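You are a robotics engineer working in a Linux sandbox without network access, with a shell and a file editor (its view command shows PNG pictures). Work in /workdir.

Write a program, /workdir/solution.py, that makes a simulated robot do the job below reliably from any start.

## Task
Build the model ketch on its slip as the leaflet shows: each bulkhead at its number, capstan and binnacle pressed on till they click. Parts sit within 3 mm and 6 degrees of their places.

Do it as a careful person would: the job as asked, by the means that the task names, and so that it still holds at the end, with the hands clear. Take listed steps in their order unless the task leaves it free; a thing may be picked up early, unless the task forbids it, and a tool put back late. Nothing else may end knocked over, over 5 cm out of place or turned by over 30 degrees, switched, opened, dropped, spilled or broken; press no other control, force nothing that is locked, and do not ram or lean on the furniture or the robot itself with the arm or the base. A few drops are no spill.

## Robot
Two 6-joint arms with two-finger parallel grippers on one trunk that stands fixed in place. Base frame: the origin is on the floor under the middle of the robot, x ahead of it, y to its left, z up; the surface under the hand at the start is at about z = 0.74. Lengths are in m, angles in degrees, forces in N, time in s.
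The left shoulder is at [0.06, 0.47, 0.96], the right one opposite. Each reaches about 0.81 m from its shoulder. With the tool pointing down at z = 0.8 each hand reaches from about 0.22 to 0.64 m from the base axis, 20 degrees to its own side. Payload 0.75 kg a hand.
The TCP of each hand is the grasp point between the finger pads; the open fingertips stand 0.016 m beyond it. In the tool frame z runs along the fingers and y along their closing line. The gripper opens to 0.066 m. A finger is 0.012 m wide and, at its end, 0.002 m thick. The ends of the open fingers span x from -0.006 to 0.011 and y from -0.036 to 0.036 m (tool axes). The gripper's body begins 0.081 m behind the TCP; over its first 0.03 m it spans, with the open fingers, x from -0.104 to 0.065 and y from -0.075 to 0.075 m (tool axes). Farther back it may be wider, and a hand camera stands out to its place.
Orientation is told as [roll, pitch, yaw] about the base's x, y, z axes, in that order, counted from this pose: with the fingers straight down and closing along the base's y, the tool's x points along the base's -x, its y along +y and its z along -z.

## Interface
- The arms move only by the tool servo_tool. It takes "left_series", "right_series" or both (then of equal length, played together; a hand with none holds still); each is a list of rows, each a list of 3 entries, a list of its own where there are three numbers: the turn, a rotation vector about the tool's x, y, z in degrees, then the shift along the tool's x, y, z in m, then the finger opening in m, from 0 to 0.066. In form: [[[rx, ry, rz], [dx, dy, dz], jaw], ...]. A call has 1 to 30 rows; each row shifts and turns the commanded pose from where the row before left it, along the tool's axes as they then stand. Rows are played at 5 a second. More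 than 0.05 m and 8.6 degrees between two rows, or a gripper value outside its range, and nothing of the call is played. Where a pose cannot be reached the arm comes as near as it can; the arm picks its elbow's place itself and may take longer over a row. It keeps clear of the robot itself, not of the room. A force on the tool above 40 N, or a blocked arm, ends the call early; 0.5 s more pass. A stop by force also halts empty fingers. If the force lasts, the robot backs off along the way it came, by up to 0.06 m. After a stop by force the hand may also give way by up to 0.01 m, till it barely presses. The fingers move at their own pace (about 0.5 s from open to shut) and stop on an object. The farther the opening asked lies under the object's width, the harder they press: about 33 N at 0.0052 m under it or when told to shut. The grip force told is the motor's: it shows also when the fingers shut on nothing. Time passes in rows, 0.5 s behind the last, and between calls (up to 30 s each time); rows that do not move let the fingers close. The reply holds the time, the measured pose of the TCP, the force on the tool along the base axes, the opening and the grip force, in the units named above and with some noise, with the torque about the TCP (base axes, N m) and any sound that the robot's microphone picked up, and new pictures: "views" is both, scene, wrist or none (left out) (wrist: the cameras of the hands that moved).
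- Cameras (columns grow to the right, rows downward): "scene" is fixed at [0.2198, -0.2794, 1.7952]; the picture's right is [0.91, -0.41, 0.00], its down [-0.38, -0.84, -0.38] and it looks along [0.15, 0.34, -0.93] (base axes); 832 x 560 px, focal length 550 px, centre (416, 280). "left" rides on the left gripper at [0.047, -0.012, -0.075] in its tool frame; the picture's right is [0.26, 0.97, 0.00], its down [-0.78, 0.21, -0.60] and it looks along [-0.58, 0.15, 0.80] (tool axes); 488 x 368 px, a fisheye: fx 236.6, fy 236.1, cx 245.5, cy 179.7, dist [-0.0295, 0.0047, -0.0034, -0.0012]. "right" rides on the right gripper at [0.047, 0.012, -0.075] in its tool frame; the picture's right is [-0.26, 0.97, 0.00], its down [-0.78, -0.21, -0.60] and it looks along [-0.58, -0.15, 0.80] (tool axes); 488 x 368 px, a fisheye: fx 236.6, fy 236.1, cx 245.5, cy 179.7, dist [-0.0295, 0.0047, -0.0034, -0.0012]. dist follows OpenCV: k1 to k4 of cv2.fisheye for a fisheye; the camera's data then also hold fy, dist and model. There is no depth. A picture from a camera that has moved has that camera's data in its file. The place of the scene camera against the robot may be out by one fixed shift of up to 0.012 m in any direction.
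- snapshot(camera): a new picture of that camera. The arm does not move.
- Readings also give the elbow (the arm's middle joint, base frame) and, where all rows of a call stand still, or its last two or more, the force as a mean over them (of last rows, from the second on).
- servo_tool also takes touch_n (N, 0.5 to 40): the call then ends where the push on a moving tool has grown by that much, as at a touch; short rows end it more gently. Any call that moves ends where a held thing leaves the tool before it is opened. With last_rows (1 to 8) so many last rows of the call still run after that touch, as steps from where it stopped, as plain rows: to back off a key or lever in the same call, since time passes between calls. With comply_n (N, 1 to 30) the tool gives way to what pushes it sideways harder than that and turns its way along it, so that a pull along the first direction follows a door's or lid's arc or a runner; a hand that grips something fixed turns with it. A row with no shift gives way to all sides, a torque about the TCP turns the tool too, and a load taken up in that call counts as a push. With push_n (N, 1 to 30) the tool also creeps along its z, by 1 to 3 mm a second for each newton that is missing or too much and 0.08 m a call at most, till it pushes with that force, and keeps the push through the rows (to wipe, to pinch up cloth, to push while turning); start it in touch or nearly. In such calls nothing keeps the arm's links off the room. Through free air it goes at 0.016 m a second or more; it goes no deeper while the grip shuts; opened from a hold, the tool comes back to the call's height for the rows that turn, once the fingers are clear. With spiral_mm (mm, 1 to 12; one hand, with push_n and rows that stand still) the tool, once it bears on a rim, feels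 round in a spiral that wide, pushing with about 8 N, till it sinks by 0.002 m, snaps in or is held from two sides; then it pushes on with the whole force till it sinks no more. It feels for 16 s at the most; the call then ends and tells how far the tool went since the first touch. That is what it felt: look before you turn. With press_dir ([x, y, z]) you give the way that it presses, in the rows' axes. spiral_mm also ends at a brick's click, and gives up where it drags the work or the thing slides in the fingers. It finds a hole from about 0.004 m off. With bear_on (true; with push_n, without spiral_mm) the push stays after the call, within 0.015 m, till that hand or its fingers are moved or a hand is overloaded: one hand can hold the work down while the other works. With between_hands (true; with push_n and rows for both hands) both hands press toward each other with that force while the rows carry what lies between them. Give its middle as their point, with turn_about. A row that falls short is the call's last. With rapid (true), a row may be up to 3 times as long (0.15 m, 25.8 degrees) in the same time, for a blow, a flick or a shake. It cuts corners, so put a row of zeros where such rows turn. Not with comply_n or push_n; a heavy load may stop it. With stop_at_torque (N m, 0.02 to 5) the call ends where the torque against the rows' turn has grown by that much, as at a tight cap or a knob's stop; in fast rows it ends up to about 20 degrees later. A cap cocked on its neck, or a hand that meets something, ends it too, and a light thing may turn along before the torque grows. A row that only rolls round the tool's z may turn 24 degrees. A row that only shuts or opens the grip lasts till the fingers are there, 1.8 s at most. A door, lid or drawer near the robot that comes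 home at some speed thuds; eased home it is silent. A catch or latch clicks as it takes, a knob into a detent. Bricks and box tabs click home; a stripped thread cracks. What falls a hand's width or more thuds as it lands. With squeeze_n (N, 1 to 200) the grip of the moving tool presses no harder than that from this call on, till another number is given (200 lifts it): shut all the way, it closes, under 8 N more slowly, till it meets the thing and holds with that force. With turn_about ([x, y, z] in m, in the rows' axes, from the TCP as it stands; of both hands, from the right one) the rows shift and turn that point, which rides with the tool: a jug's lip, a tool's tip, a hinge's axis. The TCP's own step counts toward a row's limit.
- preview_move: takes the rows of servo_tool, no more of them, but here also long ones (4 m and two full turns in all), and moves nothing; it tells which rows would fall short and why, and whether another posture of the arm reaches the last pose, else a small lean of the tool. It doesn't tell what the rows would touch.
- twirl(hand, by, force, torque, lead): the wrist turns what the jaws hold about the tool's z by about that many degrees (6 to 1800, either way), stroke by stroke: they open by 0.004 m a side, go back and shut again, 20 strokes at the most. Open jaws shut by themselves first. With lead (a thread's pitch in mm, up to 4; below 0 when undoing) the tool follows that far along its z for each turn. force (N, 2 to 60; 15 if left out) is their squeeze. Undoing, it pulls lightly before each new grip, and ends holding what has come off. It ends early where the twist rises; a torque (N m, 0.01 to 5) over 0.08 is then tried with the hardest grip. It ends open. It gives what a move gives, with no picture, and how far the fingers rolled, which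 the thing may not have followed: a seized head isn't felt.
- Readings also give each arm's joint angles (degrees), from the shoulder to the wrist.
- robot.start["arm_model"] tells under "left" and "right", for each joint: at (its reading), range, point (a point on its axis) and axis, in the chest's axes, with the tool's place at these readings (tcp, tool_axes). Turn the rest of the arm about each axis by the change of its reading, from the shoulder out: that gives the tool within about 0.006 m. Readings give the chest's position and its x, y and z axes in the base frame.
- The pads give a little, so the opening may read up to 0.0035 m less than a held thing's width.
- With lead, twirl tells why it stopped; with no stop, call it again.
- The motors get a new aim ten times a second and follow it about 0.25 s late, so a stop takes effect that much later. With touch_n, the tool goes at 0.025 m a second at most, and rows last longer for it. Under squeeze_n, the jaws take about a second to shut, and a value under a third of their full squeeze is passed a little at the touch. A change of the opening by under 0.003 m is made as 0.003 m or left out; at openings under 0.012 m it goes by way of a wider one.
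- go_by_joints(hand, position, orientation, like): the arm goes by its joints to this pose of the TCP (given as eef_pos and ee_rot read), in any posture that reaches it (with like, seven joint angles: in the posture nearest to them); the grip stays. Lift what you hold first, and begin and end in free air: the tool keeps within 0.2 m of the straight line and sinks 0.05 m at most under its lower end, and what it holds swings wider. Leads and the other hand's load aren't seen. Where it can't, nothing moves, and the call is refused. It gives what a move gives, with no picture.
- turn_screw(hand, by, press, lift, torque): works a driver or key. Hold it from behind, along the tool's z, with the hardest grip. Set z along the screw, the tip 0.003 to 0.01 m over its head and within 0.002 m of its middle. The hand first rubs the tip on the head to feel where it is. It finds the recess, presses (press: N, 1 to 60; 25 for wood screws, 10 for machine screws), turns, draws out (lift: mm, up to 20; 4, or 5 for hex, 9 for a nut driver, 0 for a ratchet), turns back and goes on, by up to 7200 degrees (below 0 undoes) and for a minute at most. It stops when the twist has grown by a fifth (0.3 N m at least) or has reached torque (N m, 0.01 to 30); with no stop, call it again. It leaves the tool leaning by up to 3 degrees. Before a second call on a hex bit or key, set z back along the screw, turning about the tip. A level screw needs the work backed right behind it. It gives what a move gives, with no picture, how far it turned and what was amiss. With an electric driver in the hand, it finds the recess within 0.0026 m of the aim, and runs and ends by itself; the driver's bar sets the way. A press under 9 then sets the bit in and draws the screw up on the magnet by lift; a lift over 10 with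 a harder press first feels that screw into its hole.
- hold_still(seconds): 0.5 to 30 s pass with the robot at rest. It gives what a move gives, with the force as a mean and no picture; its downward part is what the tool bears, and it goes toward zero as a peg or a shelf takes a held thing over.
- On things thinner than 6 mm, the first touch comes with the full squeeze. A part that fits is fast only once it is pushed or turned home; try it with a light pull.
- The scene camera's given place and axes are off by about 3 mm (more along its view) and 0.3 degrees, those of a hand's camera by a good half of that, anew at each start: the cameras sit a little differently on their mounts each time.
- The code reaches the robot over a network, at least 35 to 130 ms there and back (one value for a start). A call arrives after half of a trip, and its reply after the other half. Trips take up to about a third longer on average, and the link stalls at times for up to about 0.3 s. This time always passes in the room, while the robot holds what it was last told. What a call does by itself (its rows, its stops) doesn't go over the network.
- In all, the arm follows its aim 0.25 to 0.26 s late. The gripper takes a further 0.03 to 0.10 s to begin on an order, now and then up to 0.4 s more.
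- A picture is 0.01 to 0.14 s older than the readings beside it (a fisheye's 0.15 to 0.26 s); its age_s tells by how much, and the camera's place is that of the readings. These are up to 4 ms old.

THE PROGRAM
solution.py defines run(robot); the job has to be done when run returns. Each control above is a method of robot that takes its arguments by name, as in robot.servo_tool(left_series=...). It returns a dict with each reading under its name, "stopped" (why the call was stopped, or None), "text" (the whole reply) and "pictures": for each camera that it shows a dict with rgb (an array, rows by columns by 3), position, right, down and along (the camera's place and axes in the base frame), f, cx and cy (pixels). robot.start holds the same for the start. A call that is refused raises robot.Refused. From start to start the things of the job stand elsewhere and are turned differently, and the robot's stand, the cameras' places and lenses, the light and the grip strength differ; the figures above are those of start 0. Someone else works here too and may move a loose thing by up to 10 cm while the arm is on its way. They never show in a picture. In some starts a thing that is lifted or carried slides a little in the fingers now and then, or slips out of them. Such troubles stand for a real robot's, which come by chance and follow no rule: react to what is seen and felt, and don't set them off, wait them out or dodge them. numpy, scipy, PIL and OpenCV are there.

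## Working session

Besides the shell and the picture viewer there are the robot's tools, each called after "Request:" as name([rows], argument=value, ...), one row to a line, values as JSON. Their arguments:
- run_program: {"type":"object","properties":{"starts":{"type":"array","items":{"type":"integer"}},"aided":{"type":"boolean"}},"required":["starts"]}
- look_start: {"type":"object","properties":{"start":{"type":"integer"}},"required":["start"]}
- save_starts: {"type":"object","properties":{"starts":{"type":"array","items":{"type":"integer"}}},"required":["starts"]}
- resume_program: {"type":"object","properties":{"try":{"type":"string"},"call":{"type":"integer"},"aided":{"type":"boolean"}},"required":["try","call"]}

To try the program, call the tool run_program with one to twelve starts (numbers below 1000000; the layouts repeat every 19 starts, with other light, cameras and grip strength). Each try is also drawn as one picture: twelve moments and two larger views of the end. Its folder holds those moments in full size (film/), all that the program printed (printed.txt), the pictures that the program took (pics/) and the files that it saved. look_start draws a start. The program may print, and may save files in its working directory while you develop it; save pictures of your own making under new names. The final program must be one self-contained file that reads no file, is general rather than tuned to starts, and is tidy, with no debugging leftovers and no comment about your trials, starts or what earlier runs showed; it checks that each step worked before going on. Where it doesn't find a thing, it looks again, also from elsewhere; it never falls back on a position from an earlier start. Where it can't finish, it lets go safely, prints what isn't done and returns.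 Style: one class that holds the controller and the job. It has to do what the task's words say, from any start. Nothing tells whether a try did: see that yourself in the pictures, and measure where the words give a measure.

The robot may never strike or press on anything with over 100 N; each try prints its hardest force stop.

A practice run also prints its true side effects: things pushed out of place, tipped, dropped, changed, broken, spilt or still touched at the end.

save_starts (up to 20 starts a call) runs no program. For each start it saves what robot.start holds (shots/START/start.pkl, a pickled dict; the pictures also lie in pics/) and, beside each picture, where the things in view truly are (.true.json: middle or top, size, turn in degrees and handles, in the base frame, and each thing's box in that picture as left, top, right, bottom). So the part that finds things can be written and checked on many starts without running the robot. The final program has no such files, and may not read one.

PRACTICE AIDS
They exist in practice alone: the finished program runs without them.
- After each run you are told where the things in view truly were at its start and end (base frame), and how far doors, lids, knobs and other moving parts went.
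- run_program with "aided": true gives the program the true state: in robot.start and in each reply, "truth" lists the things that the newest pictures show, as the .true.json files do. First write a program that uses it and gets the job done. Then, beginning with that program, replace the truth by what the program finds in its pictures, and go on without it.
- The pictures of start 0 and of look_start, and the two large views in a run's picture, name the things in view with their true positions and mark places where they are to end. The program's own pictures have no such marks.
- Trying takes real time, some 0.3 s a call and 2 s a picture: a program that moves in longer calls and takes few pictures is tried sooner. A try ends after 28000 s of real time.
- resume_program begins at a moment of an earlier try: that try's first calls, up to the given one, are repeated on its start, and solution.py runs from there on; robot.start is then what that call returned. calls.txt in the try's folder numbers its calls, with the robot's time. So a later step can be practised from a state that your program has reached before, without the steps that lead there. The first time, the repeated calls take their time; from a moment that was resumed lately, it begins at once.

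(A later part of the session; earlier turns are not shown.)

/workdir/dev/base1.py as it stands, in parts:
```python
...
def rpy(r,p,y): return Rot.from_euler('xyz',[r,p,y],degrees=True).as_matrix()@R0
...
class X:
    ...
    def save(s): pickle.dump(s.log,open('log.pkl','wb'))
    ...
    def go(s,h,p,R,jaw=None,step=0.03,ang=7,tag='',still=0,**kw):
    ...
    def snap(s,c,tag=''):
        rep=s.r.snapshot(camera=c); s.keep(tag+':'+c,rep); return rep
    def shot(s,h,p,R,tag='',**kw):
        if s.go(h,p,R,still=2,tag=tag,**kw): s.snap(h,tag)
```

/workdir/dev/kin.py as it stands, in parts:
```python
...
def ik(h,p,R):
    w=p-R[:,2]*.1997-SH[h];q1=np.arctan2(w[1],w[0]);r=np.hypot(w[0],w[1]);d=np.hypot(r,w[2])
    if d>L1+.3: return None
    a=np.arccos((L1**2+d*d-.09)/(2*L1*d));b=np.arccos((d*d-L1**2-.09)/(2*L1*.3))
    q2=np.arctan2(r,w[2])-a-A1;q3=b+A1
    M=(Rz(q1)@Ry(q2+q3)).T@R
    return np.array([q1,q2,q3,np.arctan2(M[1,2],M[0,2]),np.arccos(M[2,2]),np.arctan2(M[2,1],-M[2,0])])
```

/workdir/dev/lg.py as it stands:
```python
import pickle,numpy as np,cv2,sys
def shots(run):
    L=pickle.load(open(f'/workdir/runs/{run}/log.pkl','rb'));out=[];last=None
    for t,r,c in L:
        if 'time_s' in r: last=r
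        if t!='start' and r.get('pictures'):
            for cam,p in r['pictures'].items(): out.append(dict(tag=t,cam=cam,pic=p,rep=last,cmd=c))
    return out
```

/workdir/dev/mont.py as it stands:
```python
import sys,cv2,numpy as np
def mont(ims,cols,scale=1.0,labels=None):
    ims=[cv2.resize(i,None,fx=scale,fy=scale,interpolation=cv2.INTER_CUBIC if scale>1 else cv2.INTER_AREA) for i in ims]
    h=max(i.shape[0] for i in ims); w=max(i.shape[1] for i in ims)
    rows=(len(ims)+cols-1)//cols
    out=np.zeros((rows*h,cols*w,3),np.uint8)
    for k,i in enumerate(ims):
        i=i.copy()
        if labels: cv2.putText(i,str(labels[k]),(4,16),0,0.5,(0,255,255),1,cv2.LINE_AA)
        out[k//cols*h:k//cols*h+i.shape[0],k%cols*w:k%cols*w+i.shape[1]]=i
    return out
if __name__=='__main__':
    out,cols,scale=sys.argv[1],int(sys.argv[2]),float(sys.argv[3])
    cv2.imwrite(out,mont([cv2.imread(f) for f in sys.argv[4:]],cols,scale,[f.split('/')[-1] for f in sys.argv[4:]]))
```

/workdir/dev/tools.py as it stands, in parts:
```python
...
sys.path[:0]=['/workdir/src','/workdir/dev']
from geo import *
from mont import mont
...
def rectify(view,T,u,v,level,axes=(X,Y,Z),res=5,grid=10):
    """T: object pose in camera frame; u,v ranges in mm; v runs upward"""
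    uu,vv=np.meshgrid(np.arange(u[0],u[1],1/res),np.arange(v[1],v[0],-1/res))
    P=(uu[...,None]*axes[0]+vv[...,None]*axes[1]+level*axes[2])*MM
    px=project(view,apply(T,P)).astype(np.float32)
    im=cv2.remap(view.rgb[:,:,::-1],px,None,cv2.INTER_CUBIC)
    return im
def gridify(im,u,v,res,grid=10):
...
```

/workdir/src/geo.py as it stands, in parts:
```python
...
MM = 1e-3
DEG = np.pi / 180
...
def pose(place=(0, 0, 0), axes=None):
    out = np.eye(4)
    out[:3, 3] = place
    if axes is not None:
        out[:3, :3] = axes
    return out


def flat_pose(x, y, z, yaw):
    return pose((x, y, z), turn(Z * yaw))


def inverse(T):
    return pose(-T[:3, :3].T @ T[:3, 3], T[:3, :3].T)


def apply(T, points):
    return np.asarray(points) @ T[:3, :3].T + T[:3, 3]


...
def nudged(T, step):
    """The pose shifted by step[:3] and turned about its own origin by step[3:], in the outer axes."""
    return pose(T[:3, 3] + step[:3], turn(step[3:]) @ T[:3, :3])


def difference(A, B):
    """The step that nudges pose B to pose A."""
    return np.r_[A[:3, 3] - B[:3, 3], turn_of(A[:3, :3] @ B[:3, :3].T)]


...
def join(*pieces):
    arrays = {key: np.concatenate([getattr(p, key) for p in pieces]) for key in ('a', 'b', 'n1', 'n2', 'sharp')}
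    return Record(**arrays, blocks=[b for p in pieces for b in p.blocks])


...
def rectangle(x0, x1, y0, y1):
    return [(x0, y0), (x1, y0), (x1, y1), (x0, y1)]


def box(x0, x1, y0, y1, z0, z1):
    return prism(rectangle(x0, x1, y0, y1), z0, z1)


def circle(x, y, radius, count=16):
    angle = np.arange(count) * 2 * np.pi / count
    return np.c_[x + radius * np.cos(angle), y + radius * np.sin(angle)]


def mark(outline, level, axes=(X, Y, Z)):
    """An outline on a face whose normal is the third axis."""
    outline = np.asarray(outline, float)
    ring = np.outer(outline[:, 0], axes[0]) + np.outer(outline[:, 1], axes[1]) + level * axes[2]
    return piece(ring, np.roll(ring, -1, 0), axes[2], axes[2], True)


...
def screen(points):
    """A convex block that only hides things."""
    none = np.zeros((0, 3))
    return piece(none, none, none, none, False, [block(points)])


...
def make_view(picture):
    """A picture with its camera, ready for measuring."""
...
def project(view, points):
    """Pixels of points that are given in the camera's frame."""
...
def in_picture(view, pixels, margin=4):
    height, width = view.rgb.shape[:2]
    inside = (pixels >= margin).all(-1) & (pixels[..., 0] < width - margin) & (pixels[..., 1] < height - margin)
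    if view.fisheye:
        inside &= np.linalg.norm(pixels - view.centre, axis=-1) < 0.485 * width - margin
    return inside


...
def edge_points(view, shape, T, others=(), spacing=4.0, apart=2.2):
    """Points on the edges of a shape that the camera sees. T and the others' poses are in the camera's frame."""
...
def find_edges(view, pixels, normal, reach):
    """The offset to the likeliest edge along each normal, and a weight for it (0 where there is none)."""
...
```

View /workdir/v/a.png

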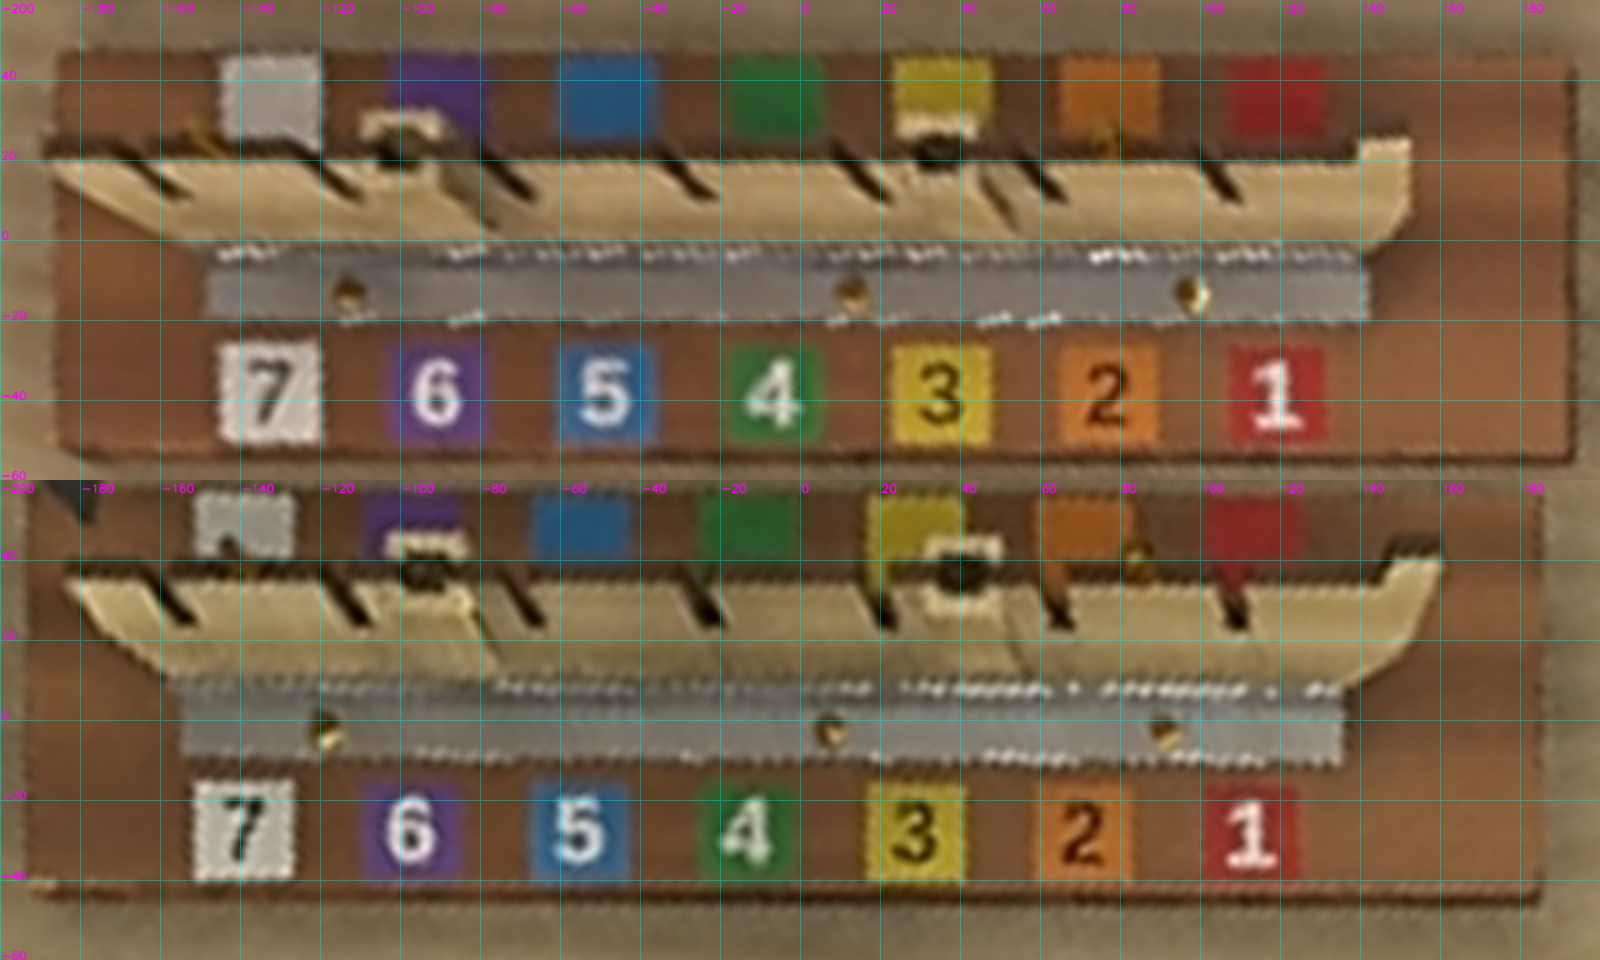

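```bash
cd /workdir; cat > src/fit.py <<'EOF'


# ---------------------------------------------------------------- fitting shapes to pictures

def edge_gradients(view, seen, normal):
    """How far each edge point moves along its normal (pixels) as it moves in the camera's frame."""
    here = project(view, seen)
    return np.stack([np.sum((project(view, seen + 1e-5 * axis) - here) * normal, 1) for axis in (X, Y, Z)], 1) / 1e-5


def fit_shape(view, shape, T, spread, others=(), reaches=(5, 3, 2), prior=None, spacing=4.0):
    """Pull a shape's pose (camera frame) onto the picture's edges.

    spread (6 x k) holds the steps by which the prior pose may be off, as columns of one standard deviation."""
    prior = T if prior is None else prior
    amount = np.linalg.lstsq(spread, difference(T, prior), rcond=None)[0]
    T = nudged(prior, spread @ amount)
    for reach in reaches:
        edges = edge_points(view, shape, T, others, spacing, apart=min(2.2, 0.55 * spacing))
        if len(edges.points) < 8:
            return Record(pose=T, share=0.0, count=0, merit=0.0, cov=spread @ spread.T)
        offset, strength = find_edges(view, edges.pixels, edges.normal, reach)
        goal = edges.pixels + offset[:, None] * edges.normal
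        for scale in np.array([0.5, 0.3, 0.2, 0.2]) * reach:
            seen = apply(T, edges.points)
            miss = np.sum((goal - project(view, seen)) * edges.normal, 1)
            gradient = edge_gradients(view, seen, edges.normal)
            rows = np.c_[gradient, np.cross(seen - T[:3, 3], gradient)] @ spread
            weight = strength / (1 + (miss / scale) ** 2) ** 2 * spacing / 4
            information = rows.T @ (rows * weight[:, None]) + np.eye(len(amount))
            amount = amount + np.linalg.solve(information, rows.T @ (weight * miss) - amount)
            T = nudged(prior, spread @ amount)
    agree = (strength > 0.2) * np.exp(-0.5 * (miss / 0.7) ** 2)
    return Record(pose=T, share=agree.mean(), count=len(miss), merit=agree.sum() / (len(miss) + 10),
                  cov=spread @ np.linalg.inv(information) @ spread.T)


def edge_maps(view, width):
    """For eight directions, how strong an edge lies near each pixel."""
    gx, gy = (cv2.Sobel(view.smooth, cv2.CV_32F, *d) / 8 for d in ((1, 0), (0, 1)))
    xx, xy, yy = (gx * gx).sum(2), (gx * gy).sum(2), (gy * gy).sum(2)
    size = np.sqrt(xx + yy)
    twice = np.arctan2(2 * xy, xx - yy)
    maps = []
    for k in range(8):
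        strong = (size / (size + 12) * np.maximum(np.cos(twice - k * np.pi / 4), 0) ** 2).astype(np.float32)
        maps.append(cv2.GaussianBlur(strong, (0, 0), width) - cv2.GaussianBlur(strong, (0, 0), 4 * width))
    return np.array(maps)


def edge_scores(view, maps, seen, normal):
    """Mean edge strength for each candidate; seen is candidates x points x 3."""
    pixels = project(view, seen)
    column, row = np.moveaxis(np.round(pixels).astype(int), -1, 0)
    direction = np.round(np.arctan2(normal[:, 1], normal[:, 0]) * 8 / np.pi).astype(int) % 8
    values = maps[direction, np.clip(row, 0, maps.shape[1] - 1), np.clip(column, 0, maps.shape[2] - 1)]
    return (values * in_picture(view, pixels)).mean(1)


def seek_shape(view, shape, T, spread, others=(), tries=4, spacing=4.0, draws=3000):
    """Fit a shape whose pose (camera frame) may be off by many pixels."""
    edges = edge_points(view, shape, T, others, spacing)
    starts = [T]
    if len(edges.points) >= 8:
        pick = np.linspace(0, len(edges.points) - 1, min(len(edges.points), 160)).astype(int)
        arms, normal = edges.points[pick] @ T[:3, :3].T, edges.normal[pick]
        gradient = edge_gradients(view, arms + T[:3, 3], normal)
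        rows = np.c_[gradient, np.cross(arms, gradient)] @ spread
        metric = rows.T @ rows / len(rows)
        random = np.random.default_rng(0)
        amounts = random.normal(size=(draws, spread.shape[1])) * 1.3
        for width in (3.0, 2.0, 1.3):
            steps = amounts @ spread.T
            seen = np.einsum('kij,nj->kni', Rotation.from_rotvec(steps[:, 3:]).as_matrix(), arms)
            score = edge_scores(view, edge_maps(view, width), seen + T[:3, 3] + steps[:, None, :3], normal)
            ranked = amounts[np.argsort(-score * np.exp(-0.02 * np.sum(amounts ** 2, 1)))]
            best = []
            while len(ranked) and len(best) < (tries if width < 1.5 else 12):
                best.append(ranked[0])
                gap = ranked - ranked[0]
                ranked = ranked[np.sum(gap @ metric * gap, 1) > 2 * width ** 2]
            near = np.linalg.cholesky(np.linalg.inv(metric / (0.45 * width) ** 2 + 2 * np.eye(len(metric))))
            amounts = np.repeat(best, draws // 24, 0)
            amounts = np.r_[best, amounts + random.normal(size=amounts.shape) @ near.T]
        starts += [nudged(T, spread @ amount) for amount in best]
    fits = [fit_shape(view, shape, start, spread, others, (4, 2.5), T, 1.5 * spacing) for start in starts]
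    return fit_shape(view, shape, max(fits, key=lambda f: f.merit).pose, spread, others, (3, 2, 2), T, spacing)


def swing(T, pivot, shift, angle):
    """The spread of a pose that may shift and may turn about a pivot; the columns are steps for nudged()."""
    arm = T[:3, 3] - pivot
    columns = [np.r_[s * axis, 0, 0, 0] for s, axis in zip(np.broadcast_to(shift, 3), (X, Y, Z)) if s]
    columns += [np.r_[np.cross(axis, arm), axis] * a for a, axis in zip(np.broadcast_to(angle, 3), (X, Y, Z)) if a]
    return np.array(columns).T
EOF
cat > dev/mk.sh <<'EOF'
cd /workdir; cat src/geo.py src/fit.py $( [ -f src/kit.py ] && echo src/kit.py ) > dev/lib.py
EOF
sed -i 's/^from geo import \*/from lib import */' dev/tools.py
cat >> dev/tools.py <<'EOF'
def bundle(make,par,obs,free,iters=4,reach=2,verbose=True,spacing=3.0,fixpose=False):
    """obs: list of Record(view,pose[,others]); make(par)->shape; per-view free pose; shared shape parameters"""
    for it in range(iters):
        sh=make(par);alt=[make({**par,k:par[k]+0.02}) for k in free]
        H=np.eye(len(free))/3.0**2;g=np.zeros(len(free));back=[];res=[]
        for o in obs:
            v=o.view;T=o.pose
            e=edge_points(v,sh,T,getattr(o,'others',()),spacing,apart=3.0)
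            if len(e.points)<8: back.append(None);continue
            off,w=find_edges(v,e.pixels,e.normal,reach);w=w/(1+(off/(0.25*reach))**2)**2
            seen=apply(T,e.points);G=edge_gradients(v,seen,e.normal)
            Jp=np.c_[G,np.cross(seen-T[:3,3],G)]
            pt=lambda s:s.a[e.edge]+e.share[:,None]*(s.b-s.a)[e.edge]
            Js=np.stack([np.sum(((pt(a)-e.points)@T[:3,:3].T)*G,1)/0.02 for a in alt],1) if free else np.zeros((len(w),0))
            A=Jp.T@(Jp*w[:,None])+np.diag([1e4]*3+[1e2]*3)*(1e9 if fixpose else 1);B=Jp.T@(Js*w[:,None]);b=Jp.T@(w*off)
            Ai=np.linalg.inv(A);H+=Js.T@(Js*w[:,None])-B.T@Ai@B;g+=Js.T@(w*off)-B.T@Ai@b;back.append((Ai,B,b));res.append(off[w>0.1])
        d=np.linalg.solve(H,g)
        for k,x in zip(free,d): par[k]+=x
        for o,bk in zip(obs,back):
            if bk: o.pose=nudged(o.pose,bk[0]@(bk[2]-bk[1]@d))
    res=np.concatenate(res)
    if verbose: print('rms %.3f n %d'%(res.std(),len(res)),' '.join('%s=%.2f(%.2f)'%(k,par[k],s*.3) for k,s in zip(free,np.sqrt(np.diag(np.linalg.inv(H))))))
    return par
# finger mask from the per-pixel maximum over many pictures
def still_mask(S):
    m=np.percentile(np.array([s['pic']['rgb'].max(2) for s in S]),85,axis=0)<105
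    return m
EOF
sh dev/mk.sh; cat > dev/c1.py <<'EOF'
from tools import *
def slip0(p):
    ps=[box(-190,190,-50,50,0,p['h'])]
    for k in range(7):
        x=p['x4']+p['pitch']*(3-k)
        for s in(-1,1): ps.append(mark(rectangle(x-p['w'],x+p['w'],s*p['y']-p['w'],s*p['y']+p['w']),p['h']))
    ps.append(screen([(x,y,z) for x in(-165,150) for y in(-4,4) for z in(13,85)]))
    return join(*ps)
par=dict(h=12.,x4=-10.,pitch=42.,w=12.5,y=35.5)
obs=[];t0=time.time()
for run,T in (('005_start0',flat_pose(.552,.097,.74,-87*DEG)),('005_start7',flat_pose(.418,.085,.74,-89*DEG))):
    for i,s in enumerate(shots(run)):
        if not s['tag'].startswith('slip'): continue
        v=make_view(s['pic']);T0=inverse(v.pose)@T
        f=seek_shape(v,slip0(par),T0,swing(T0,np.zeros(3),5*MM,2.5*DEG))
        d=difference(T@inverse(f.pose),v.pose)
        print(run,i,'%.2f'%f.share,f.count,(d[:3]/MM).round(1),(d[3:]/DEG).round(1))
        obs.append(Record(view=v,pose=f.pose,share=f.share,run=run,i=i,s=s,world=T))
print(time.time()-t0)
pickle.dump(obs,open('dev/obs_slip.pkl','wb'))
EOF
cd dev; python3 c1.py
```

```text
005_start0 1 0.63 238 [-0.8  3.3 -1.9] [ 2.7  0.8 -3.7]
005_start0 2 0.69 325 [-0.3  1.9 -1.8] [ 3.2  0.6 -3.3]
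005_start0 3 0.61 372 [-0.3  2.7 -2.6] [ 3.1  0.1 -3.1]
005_start0 4 0.61 346 [ 0.4  5.3 -1.8] [ 2.5  0.1 -3.5]
005_start0 5 0.63 283 [-1.1  5.  -2.5] [ 2.4 -1.1 -2.9]
005_start0 6 0.83 92 [-1.7 -1.  -2.7] [ 3.7  0.8 -3. ]
005_start0 7 0.80 101 [ 0.  -0.6 -2.4] [ 3.7  0.8 -2.5]
005_start0 8 0.79 128 [ 0.5  0.8 -2.1] [ 3.4  0.6 -2.7]
005_start0 9 0.70 126 [-0.2  3.3 -2.4] [ 3.1 -0.1 -3. ]
005_start0 10 0.73 125 [-2.8  2.  -4.1] [ 3.1 -1.6 -2.4]
005_start0 11 0.75 184 [-2.   1.2 -2.4] [ 3.2  0.  -3.5]
005_start0 12 0.77 236 [0.2 1.  0.8] [ 3.2  1.4 -3. ]
005_start0 13 0.74 281 [0.9 1.1 1.2] [ 3.2  1.2 -2.7]
005_start0 14 0.72 239 [0.4 3.  0. ] [ 3.   0.5 -3. ]
005_start0 15 0.76 204 [-0.3  3.4  2.4] [ 2.8  0.9 -3.1]
005_start0 16 0.74 255 [-2.5 -2.3 -4.4] [-0.2 -0.3  2.8]
005_start0 17 0.67 334 [-2.3 -1.4 -2.9] [-0.5  0.3  2.9]
005_start0 18 0.66 370 [-1.4 -0.8 -3.3] [-0.5  0.6  3.3]
005_start0 19 0.78 224 [-4.9 -5.5 -6.6] [-2.4  1.1  2. ]
005_start0 20 0.76 273 [-4.3 -2.5 -5. ] [-2.5  1.2  1.9]
005_start0 21 0.72 228 [-1.2 -2.1 -4.7] [-2.   1.6  2.5]
005_start7 1 0.76 126 [-2.   4.   2.2] [-3.6  0.8  0.1]
005_start7 2 0.69 183 [-2.3  5.4  2.5] [-3.7  1.2 -0.1]
005_start7 3 0.69 239 [-1.1  5.4  3.6] [-3.5  1.9 -0.4]
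005_start7 4 0.65 258 [0.1 6.1 3.7] [-3.3  2.4 -1. ]
005_start7 5 0.62 256 [1.  6.8 4.5] [-3.2  2.1 -1.3]
005_start7 6 0.73 205 [0.7 3.7 2.9] [-3.5  1.4  0.8]
005_start7 7 0.68 253 [1.7 3.5 4.3] [-3.2  2.2  0.5]
005_start7 8 0.70 268 [-0.1  4.9  4. ] [-3.3  2.1  0.1]
005_start7 9 0.72 276 [0.7 6.8 4.9] [-3.5  2.5 -0.5]
005_start7 10 0.68 272 [1.9 7.9 5.8] [-3.6  2.1 -0.7]
005_start7 11 0.71 257 [2.1 8.5 6.8] [-3.5  2.3 -1.3]
005_start7 12 0.82 204 [-0.7  4.5  2.9] [-3.9  1.4 -0. ]
005_start7 13 0.77 230 [-0.6  5.8  3.5] [-3.9  2.  -0.2]
005_start7 14 0.74 250 [-0.6  6.4  3.7] [-3.6  2.3 -0.7]
005_start7 15 0.71 248 [0.4 5.9 4.1] [-3.2  2.6 -1.3]
005_start7 16 0.71 239 [0.  5.6 3.4] [-2.9  2.1 -1.4]
005_start7 17 0.51 265 [-0.5  3.2  2.3] [-2.9  1.6  0.5]
005_start7 18 0.61 253 [0.4 4.8 1.7] [-3.   2.3 -0.3]
005_start7 19 0.75 289 [ 0.5  5.9 -2.5] [-3.5  2.1  0.5]
005_start7 20 0.67 241 [-0.4  4.9 -0.2] [-2.8  2.1 -0.1]
005_start7 21 0.60 293 [-0.6  6.4 -1.9] [-3.3  1.5  0.4]
005_start7 22 0.57 245 [-0.7  3.3 -0.7] [-2.3  1.9 -0.4]
005_start7 23 0.65 213 [-2.3  1.1  1.7] [-2.6  0.9  0.3]
005_start7 24 0.67 243 [0.9 4.  4.4] [-3.1  2.3 -0.2]
005_start7 25 0.65 222 [0.8 3.8 3.2] [-3.3  1.6  0.6]
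005_start7 26 0.74 236 [2.5 3.5 3.4] [-3.   2.6 -0.1]
15.910454988479614Traceback (most recent call last):
  File "/workdir/dev/c1.py", line 20, in <module>
    pickle.dump(obs,open('dev/obs_slip.pkl','wb'))
                    ~~~~^^^^^^^^^^^^^^^^^^^^^^^^^
FileNotFoundError: [Errno 2] No such file or directory: 'dev/obs_slip.pkl'
```

```bash
cd /workdir; sed -i "s#'dev/obs_slip.pkl'#'/workdir/dev/obs_slip.pkl'#; s/^        print(run.*//" dev/c1.py; cat >> dev/c1.py <<'EOF'
par=bundle(slip0,par,obs,list(par))
pickle.dump(obs,open('/workdir/dev/obs_slip.pkl','wb'))
o={(x.run[-1],x.i):x for x in obs}
ims=[]
for a,u in (((('0',6),('0',7)),(-175,-15)),((('0',10),('0',21)),(10,170))):
    ims.append(np.hstack([gridify(rectify(o[k].view,o[k].pose,u,(0,110),3,axes=(X,Z,-Y),res=5),u,(0,110),5) for k in a]))
cv2.imwrite('/workdir/v/a.png',np.vstack(ims))
o=o
cv2.imwrite('/workdir/v/b.png',mont([o[k].view.rgb[::-1,::-1,::-1] for k in (('7',2),('7',4),('7',20),('7',19))],2,1.7))
EOF
python3 dev/c1.py
```

```text
15.59151816368103
rms 0.238 n 10915 h=11.60(0.02) x4=-9.21(0.03) pitch=42.18(0.01) w=12.19(0.01) y=35.68(0.02)
```

View /workdir/v/a.png

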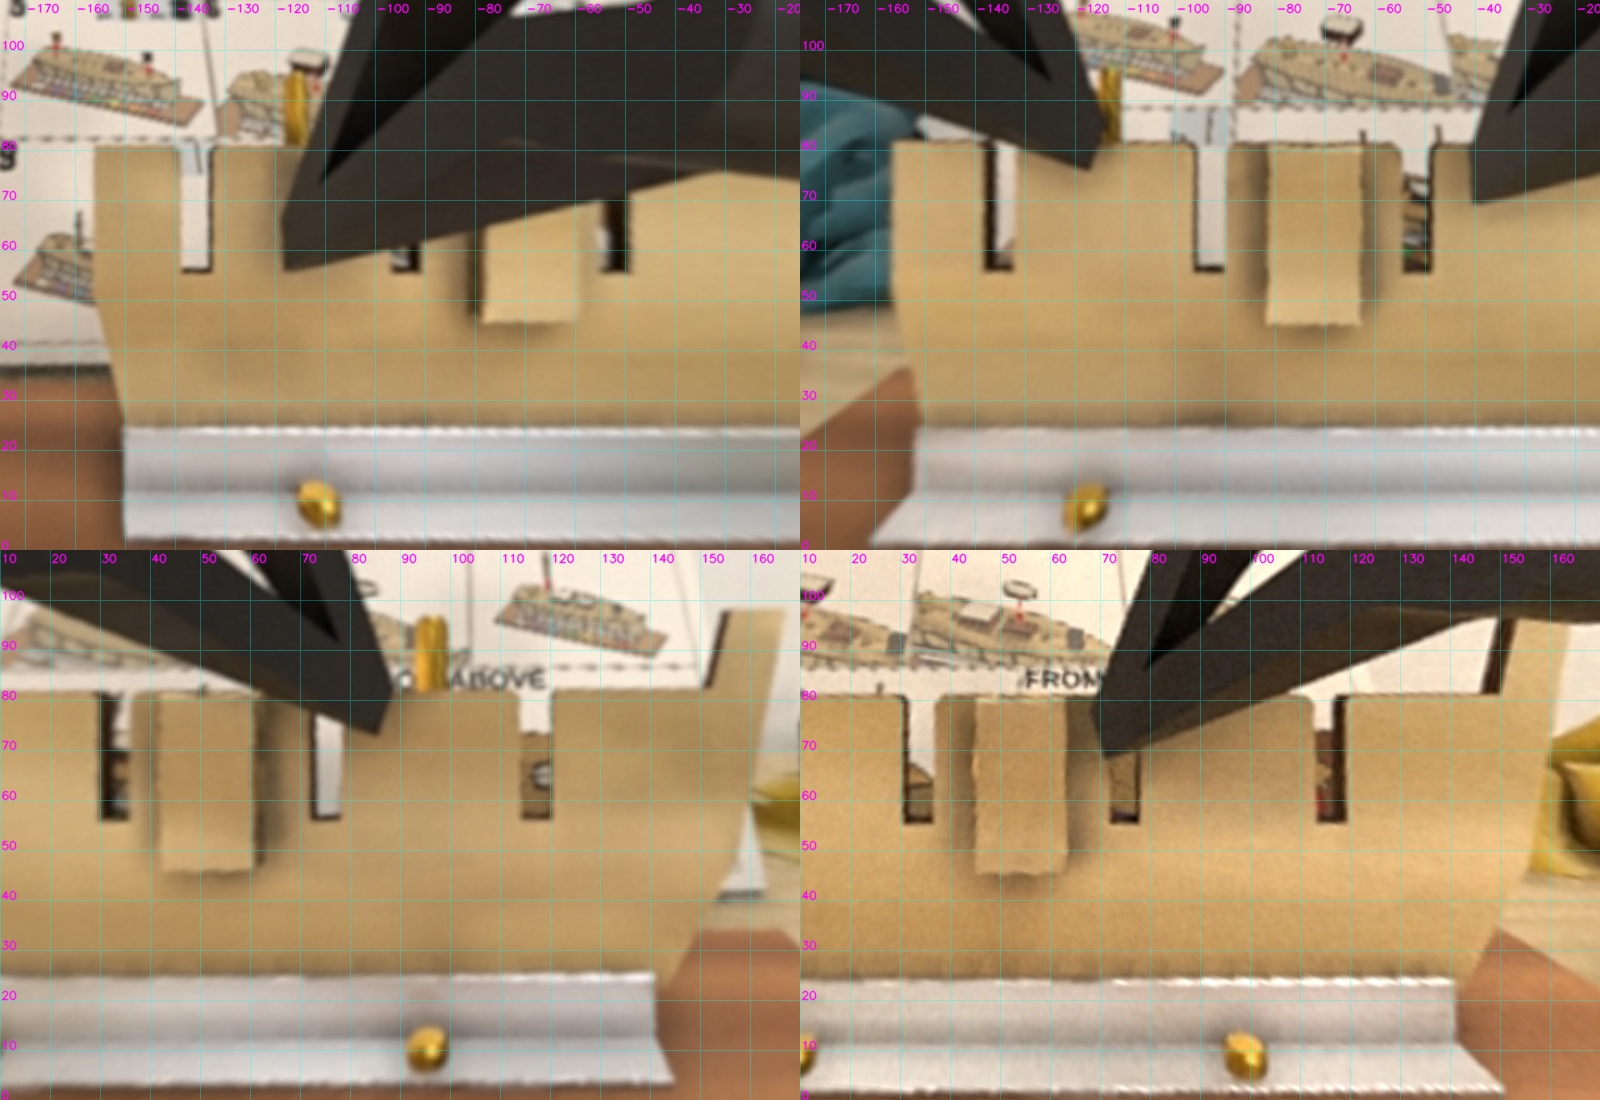

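View /workdir/v/b.png

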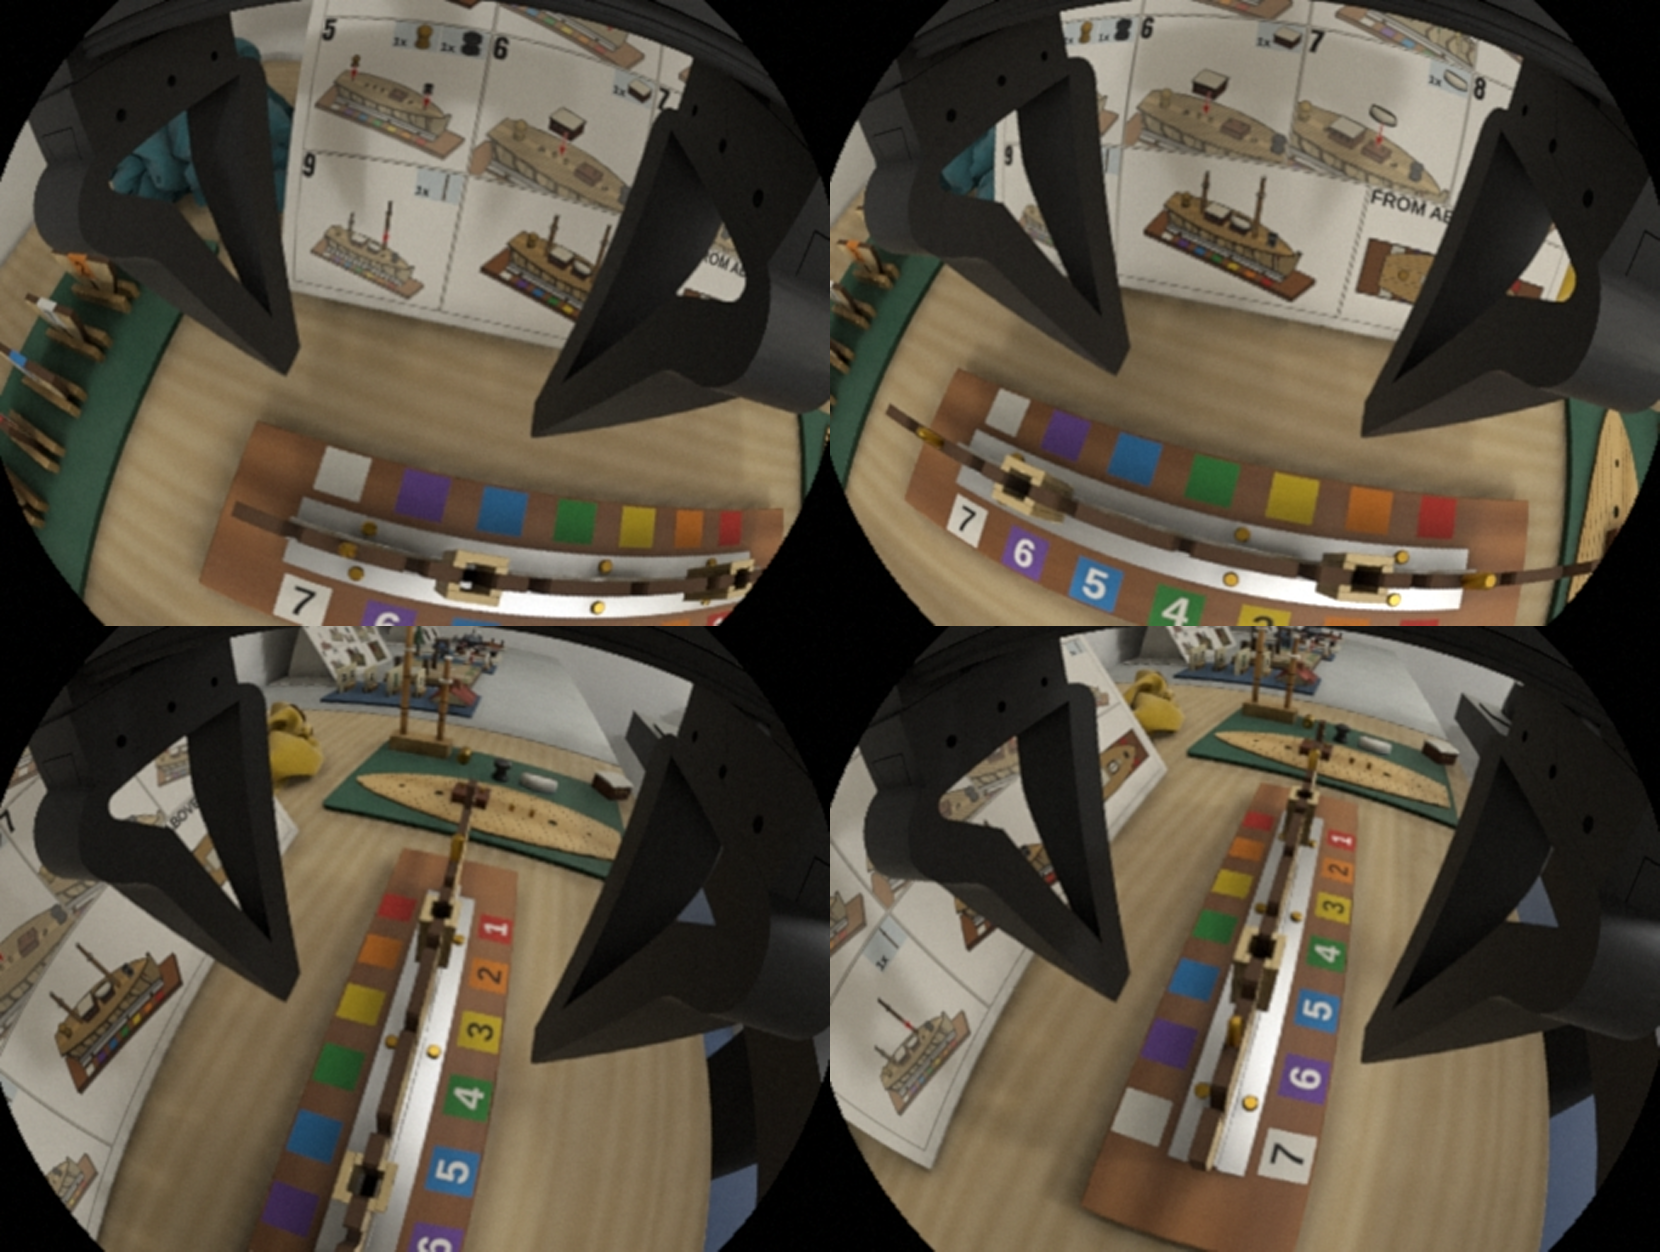

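```bash
cd /workdir; cat > dev/e4.py <<'EOF'
def run(robot):
    x=X(robot)
    c=np.array(x.T['keel building slip']['centre']);cx,cy=c[:2]
    x.go('right',[0.55,-0.3,1.05],rpy(0,-70,0))
    x.go('left',[0.55,0.3,1.05],rpy(0,-70,0))
    for w in(0.066,0.05,0.035,0.02,0.012,0.0):
        for h in('left','right'):
            x.go(h,*x.cmd[h],jaw=w,still=4); x.snap(h,'fing')
    x.go('right',[0.3,-0.45,1.0],rpy(0,0,0),jaw=0.066)
    x.go('left',[0.42,0.2,0.95],rpy(0,0,0))
    # touch test on the table
    for k in range(2):
        x.go('left',[0.40,0.2,0.80],rpy(0,0,0),tag='above')
        x.go('left',[0.40,0.2,0.73],rpy(0,0,0),tag='touch',touch_n=(4,10)[k],step=0.005)
        print(x.last['text'])
        x.go('left',*x.cmd['left'],tag='zero',still=2)
        x.go('left',x.cmd['left'][0]+[0,0,0.06],x.cmd['left'][1],tag='up')
        x.go('left',x.cmd['left'][0]+[-0.03,0.03,0.0],x.cmd['left'][1],tag='in')
        x.go('left',x.cmd['left'][0]+[0.03,-0.03,0.0],x.cmd['left'][1],tag='out')
    x.go('left',[0.48,0.2,0.93],rpy(0,0,0),jaw=0.05)
    R=rpy(-25,0,0)@rpy(0,0,0).T@rpy(0,0,-87)
    x.go('left',[cx-.002,cy+.03,.88],R)
    x.shot('left',[cx-.002,cy+.03,.812],R,'grip')
    x.go('left',*x.cmd['left'],jaw=0,still=4);x.snap('left','grip')
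    for i in range(6):
        x.go('left',x.cmd['left'][0]+[-0.02,0,0],R,step=0.008,tag='drag')
    x.snap('left','grip')
    x.go('left',*x.cmd['left'],jaw=0.05,still=3)
    x.go('left',x.cmd['left'][0]+[0,0,0.08],R)
    x.save(); print('\n'*3000)
EOF
cat dev/base1.py dev/e4.py > solution.py
```

```text
(no output)
```

Request:
run_program(starts=[0], aided=true)

```text
start 0: the program ran to its end; ended at 70 s after 55 calls; force stops 0; side effects: none; picture: runs/006_start0/film.png
truly, at the start (base frame, m): keel building slip middle [0.552, 0.097, 0.791], turned -87.0 degrees; bulkhead middle [0.426, 0.439, 0.773], turned -2.0 degrees; bulkhead middle [0.558, 0.435, 0.773], turned -2.0 degrees; bulkhead middle [0.338, 0.442, 0.773], turned -2.0 degrees; bulkhead middle [0.602, 0.433, 0.773], turned -2.0 degrees; bulkhead middle [0.47, 0.438, 0.773], turned -2.0 degrees; bulkhead middle [0.382, 0.44, 0.773], turned -2.0 degrees; bulkhead middle [0.514, 0.436, 0.773], turned -2.0 degrees; ship deck middle [0.453, -0.192, 0.76], turned 0.0 degrees; ship cabin middle [0.274, -0.288, 0.758], turned -47.0 degrees; dinghy middle [0.629, -0.266, 0.753], turned -90.0 degrees; short mast middle [0.54, -0.308, 0.816], turned -90.0 degrees; tall mast middle [0.59, -0.308, 0.841], turned -90.0 degrees; capstan middle [0.437, -0.324, 0.761], turned -90.0 degrees; binnacle middle [0.485, -0.292, 0.764], turned -90.0 degrees; bulkhead board middle [0.47, 0.438, 0.75], turned -92.0 degrees
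truly, at the end (base frame, m): keel building slip middle [0.442, 0.1, 0.791], turned -89.0 degrees; bulkhead middle [0.558, 0.435, 0.773], turned -2.0 degrees; bulkhead middle [0.338, 0.442, 0.773], turned -2.0 degrees; bulkhead middle [0.602, 0.433, 0.773], turned -2.0 degrees; bulkhead middle [0.382, 0.44, 0.773], turned -2.0 degrees; bulkhead middle [0.514, 0.436, 0.773], turned -2.0 degrees; ship deck middle [0.453, -0.192, 0.76], turned 0.0 degrees; ship cabin middle [0.274, -0.288, 0.758], turned -47.0 degrees; dinghy middle [0.629, -0.266, 0.753], turned -90.0 degrees; short mast middle [0.54, -0.308, 0.816], turned -90.0 degrees; tall mast middle [0.59, -0.308, 0.841], turned -90.0 degrees; capstan middle [0.437, -0.324, 0.761], turned -90.0 degrees; binnacle middle [0.485, -0.292, 0.764], turned -90.0 degrees; ketch leaflet middle [0.745, 0.111, 0.873], turned -84.0 degrees; bulkhead board middle [0.47, 0.438, 0.75], turned -92.0 degrees; ship fittings board middle [0.455, -0.24, 0.755], turned -90.0 degrees
```

```bash
cd /workdir; R=$(ls -d runs/*start0 | tail -1); echo $R; grep . $R/printed.txt | grep -v "^right_\|^chest\|elbow\|torque\|width\|grasp\|allow" | tail -n +16 | cut -c1-260
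```

```text
runs/006_start0
 left t 33.6 cmd [0.42 0.2  0.95] err [0.6 2.6 3.6] [ 0.3 -1.   0.1] F [-9.9, 8.2, -2.9] w 0.0 None []
above left t 35.4 cmd [0.4 0.2 0.8] err [3.  0.6 8.1] [-0.1 -1.1 -0.2] F [3.3, -2.0, 3.6] w 0.0 None []
touch left t 38.5 cmd [0.4  0.2  0.73] err [ 4.1 -0.9 26.2] [-0.1 -0.9 -0.3] F [3.3, -2.1, 2.7] w 0.0 stopped in row 13 (left hand): the force on the tool changed by as much as was asked; the commanded pose now lies on the row's line, as far along as the tool 
time_s: 38.5
left_eef_pos: [0.4041, 0.1991, 0.7562]
left_ee_rot: [-0.1, -0.9, -0.3]
left_wrist_force: [3.3, -2.1, 2.7]
left_joint angles: [38.4, 35.8, 0.0, 99.4, -0.6, 44.1, 38.5]
stopped in row 13 (left hand): the force on the tool changed by as much as was asked; the commanded pose now lies on the row's line, as far along as the tool got
zero left t 39.7 cmd [0.4041 0.1991 0.7562] err [-1.8  1.5  0.1] [0.4 0.5 0.4] F [0.2, 1.2, 0.4] w 0.0 None []
up left t 40.9 cmd [0.4041 0.1991 0.8162] err [ -5.    4.8 -12.5] [1.5 1.7 0.5] F [-1.5, 1.1, -5.9] w 0.0 None []
in left t 41.9 cmd [0.3741 0.2291 0.8162] err [-3.1  0.5 -6.7] [1.1 1.3 0.6] F [8.7, -7.1, -3.4] w 0.0 None []
out left t 42.9 cmd [0.4041 0.1991 0.8162] err [-1.6  3.5  2.7] [0.3 0.1 0.4] F [-8.3, 8.5, 0.5] w 0.0 None []
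above left t 43.7 cmd [0.4 0.2 0.8] err [1.9 0.2 6.1] [0.  0.  0.5] F [0.6, -0.3, 4.4] w 0.0 None []
touch left t 47.0 cmd [0.4  0.2  0.73] err [ 0.5  0.6 26.2] [-0.2 -0.   0.3] F [-2.4, 1.5, 0.6] w 0.0 stopped in row 13 (left hand): the force on the tool changed by as much as was asked; the commanded pose now lies on the row's line, as far along as the tool 
time_s: 47.0
left_eef_pos: [0.4005, 0.2006, 0.7562]
left_ee_rot: [-0.2, 0.0, 0.3]
left_wrist_force: [-2.4, 1.5, 0.6]
left_joint angles: [38.3, 35.6, 0.0, 99.7, 0.3, 44.6, 38.3]
stopped in row 13 (left hand): the force on the tool changed by as much as was asked; the commanded pose now lies on the row's line, as far along as the tool got
zero left t 48.2 cmd [0.4005 0.2006 0.7562] err [ 0.  -0.1  0. ] [-0.   0.1  0. ] F [-2.1, 1.2, -0.9] w 0.0 None []
up left t 49.4 cmd [0.4005 0.2006 0.8162] err [ -5.1   3.3 -12.2] [1.  1.1 0.1] F [-1.0, 1.2, -6.3] w 0.0 None []
in left t 50.4 cmd [0.3705 0.2306 0.8162] err [-1.3 -1.4 -6.7] [0.6 0.7 0.1] F [8.8, -7.8, -4.6] w 0.0 None []
out left t 51.3 cmd [0.4005 0.2006 0.8162] err [-0.7  1.1  2.8] [-0.3 -0.5 -0. ] F [-8.2, 7.2, 2.0] w 0.0 None []
 left t 52.9 cmd [0.48 0.2  0.93] err [-1.8 -0.5  1.5] [-0.2 -0.4  0.5] F [-13.0, 7.6, -1.3] w 0.0499 None []
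 left t 56.1 cmd [0.55  0.127 0.88 ] err [-2.6  0.8  2.1] [ 0.2 -0.1  0.1] F [-18.2, 8.5, -0.7] w 0.0499 None []
grip left t 57.7 cmd [0.55  0.127 0.812] err [ 0.3 -1.6  8. ] [-0.2 -0.5 -0.1] F [3.6, -2.4, 2.6] w 0.0499 None []
 left t 59.8 cmd [0.55  0.127 0.812] err [ 0.6 -0.7  5.9] [-0.4  0.1  0.9] F [-8.4, 3.9, 2.9] w 0.0059 None []
drag left t 61.1 cmd [0.53  0.127 0.812] err [8.7 0.3 6. ] [-0.9 -0.4  1.5] F [21.4, -9.8, 4.3] w 0.0059 None []
drag left t 62.3 cmd [0.51  0.127 0.812] err [12.1  4.3  6.3] [-0.8 -0.6  2.3] F [18.7, -7.8, 4.3] w 0.0059 None []
drag left t 63.5 cmd [0.49  0.127 0.812] err [13.6  4.1  6.2] [-0.7 -0.7  2.3] F [17.6, -6.8, 5.4] w 0.0059 None []
drag left t 64.6 cmd [0.47  0.127 0.812] err [12.1  2.9  6.3] [-0.6 -1.1  1.3] F [19.0, -6.6, 4.3] w 0.0059 None []
drag left t 65.8 cmd [0.45  0.127 0.812] err [13.9  4.8  6.1] [-0.7 -0.9  2.3] F [17.5, -3.3, 5.2] w 0.0059 None []
drag left t 67.0 cmd [0.43  0.127 0.812] err [12.4  1.7  6.3] [-0.6 -1.1  1.4] F [17.4, -6.2, 4.2] w 0.0059 None []
 left t 68.9 cmd [0.43  0.127 0.812] err [ 1.1 -2.3  2.9] [-0.  -0.3  0. ] F [-1.7, 1.1, 0.0] w 0.0496 None []
 left t 70.1 cmd [0.43  0.127 0.892] err [ -2.5   0.7 -13.8] [ 1.2  1.4 -0.1] F [-1.5, 0.3, -6.6] w 0.0496 None []
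```

```bash
cd /workdir
python3 -c "
import sys;sys.path.insert(0,'dev')
from tools import *
S=shots('006_start0');print([(i,s['tag'],s['rep'][s['cam']+'_width']) for i,s in enumerate(S)])
k=[0,4,8,10,11,13]
ims=[]
for i in k:
    im=cv2.resize(S[i]['pic']['rgb'][:,:,::-1],None,fx=1.5,fy=1.5,interpolation=cv2.INTER_CUBIC)
    im=(255*(im/255.)**0.7).astype(np.uint8)
    v=make_view(S[i]['pic']);h=S[i]['cam'];r=S[i]['rep']
    from kin import rpy
    Tt=pose(r[h+'_eef_pos'],rpy(*r[h+'_ee_rot']));C=inverse(v.pose)@Tt
    w=r[h+'_width']/2
    for P in([0,0,0],[0,w,.016],[0,-w,.016],[0,w,0],[0,-w,0],[.011,w,.016],[-.006,w,.016]):
        cv2.circle(im,tuple((project(v,apply(C,P))*1.5).astype(int)),2,(0,255,0),-1)
    ims.append(im)
    if i in(0,11):print(inverse(C))
cv2.imwrite('v/a.png',mont(ims,2,1,k))
"
```

```text
[(0, 'fing:left', 0.066), (1, 'fing:right', 0.066), (2, 'fing:left', 0.0499), (3, 'fing:right', 0.0499), (4, 'fing:left', 0.035), (5, 'fing:right', 0.035), (6, 'fing:left', 0.0201), (7, 'fing:right', 0.0201), (8, 'fing:left', 0.0121), (9, 'fing:right', 0.0121), (10, 'fing:left', 0.0), (11, 'fing:right', 0.0), (12, 'grip:left', 0.0499), (13, 'grip:left', 0.0059), (14, 'grip:left', 0.0059)]
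[[ 0.254 -0.777 -0.576  0.048]
 [ 0.967  0.204  0.152 -0.013]
 [-0.001 -0.596  0.803 -0.075]
 [ 0.     0.     0.     1.   ]]
[[-0.258 -0.776 -0.575  0.047]
 [ 0.966 -0.207 -0.154  0.012]
 [ 0.001 -0.596  0.803 -0.075]
 [ 0.     0.     0.     1.   ]]
```

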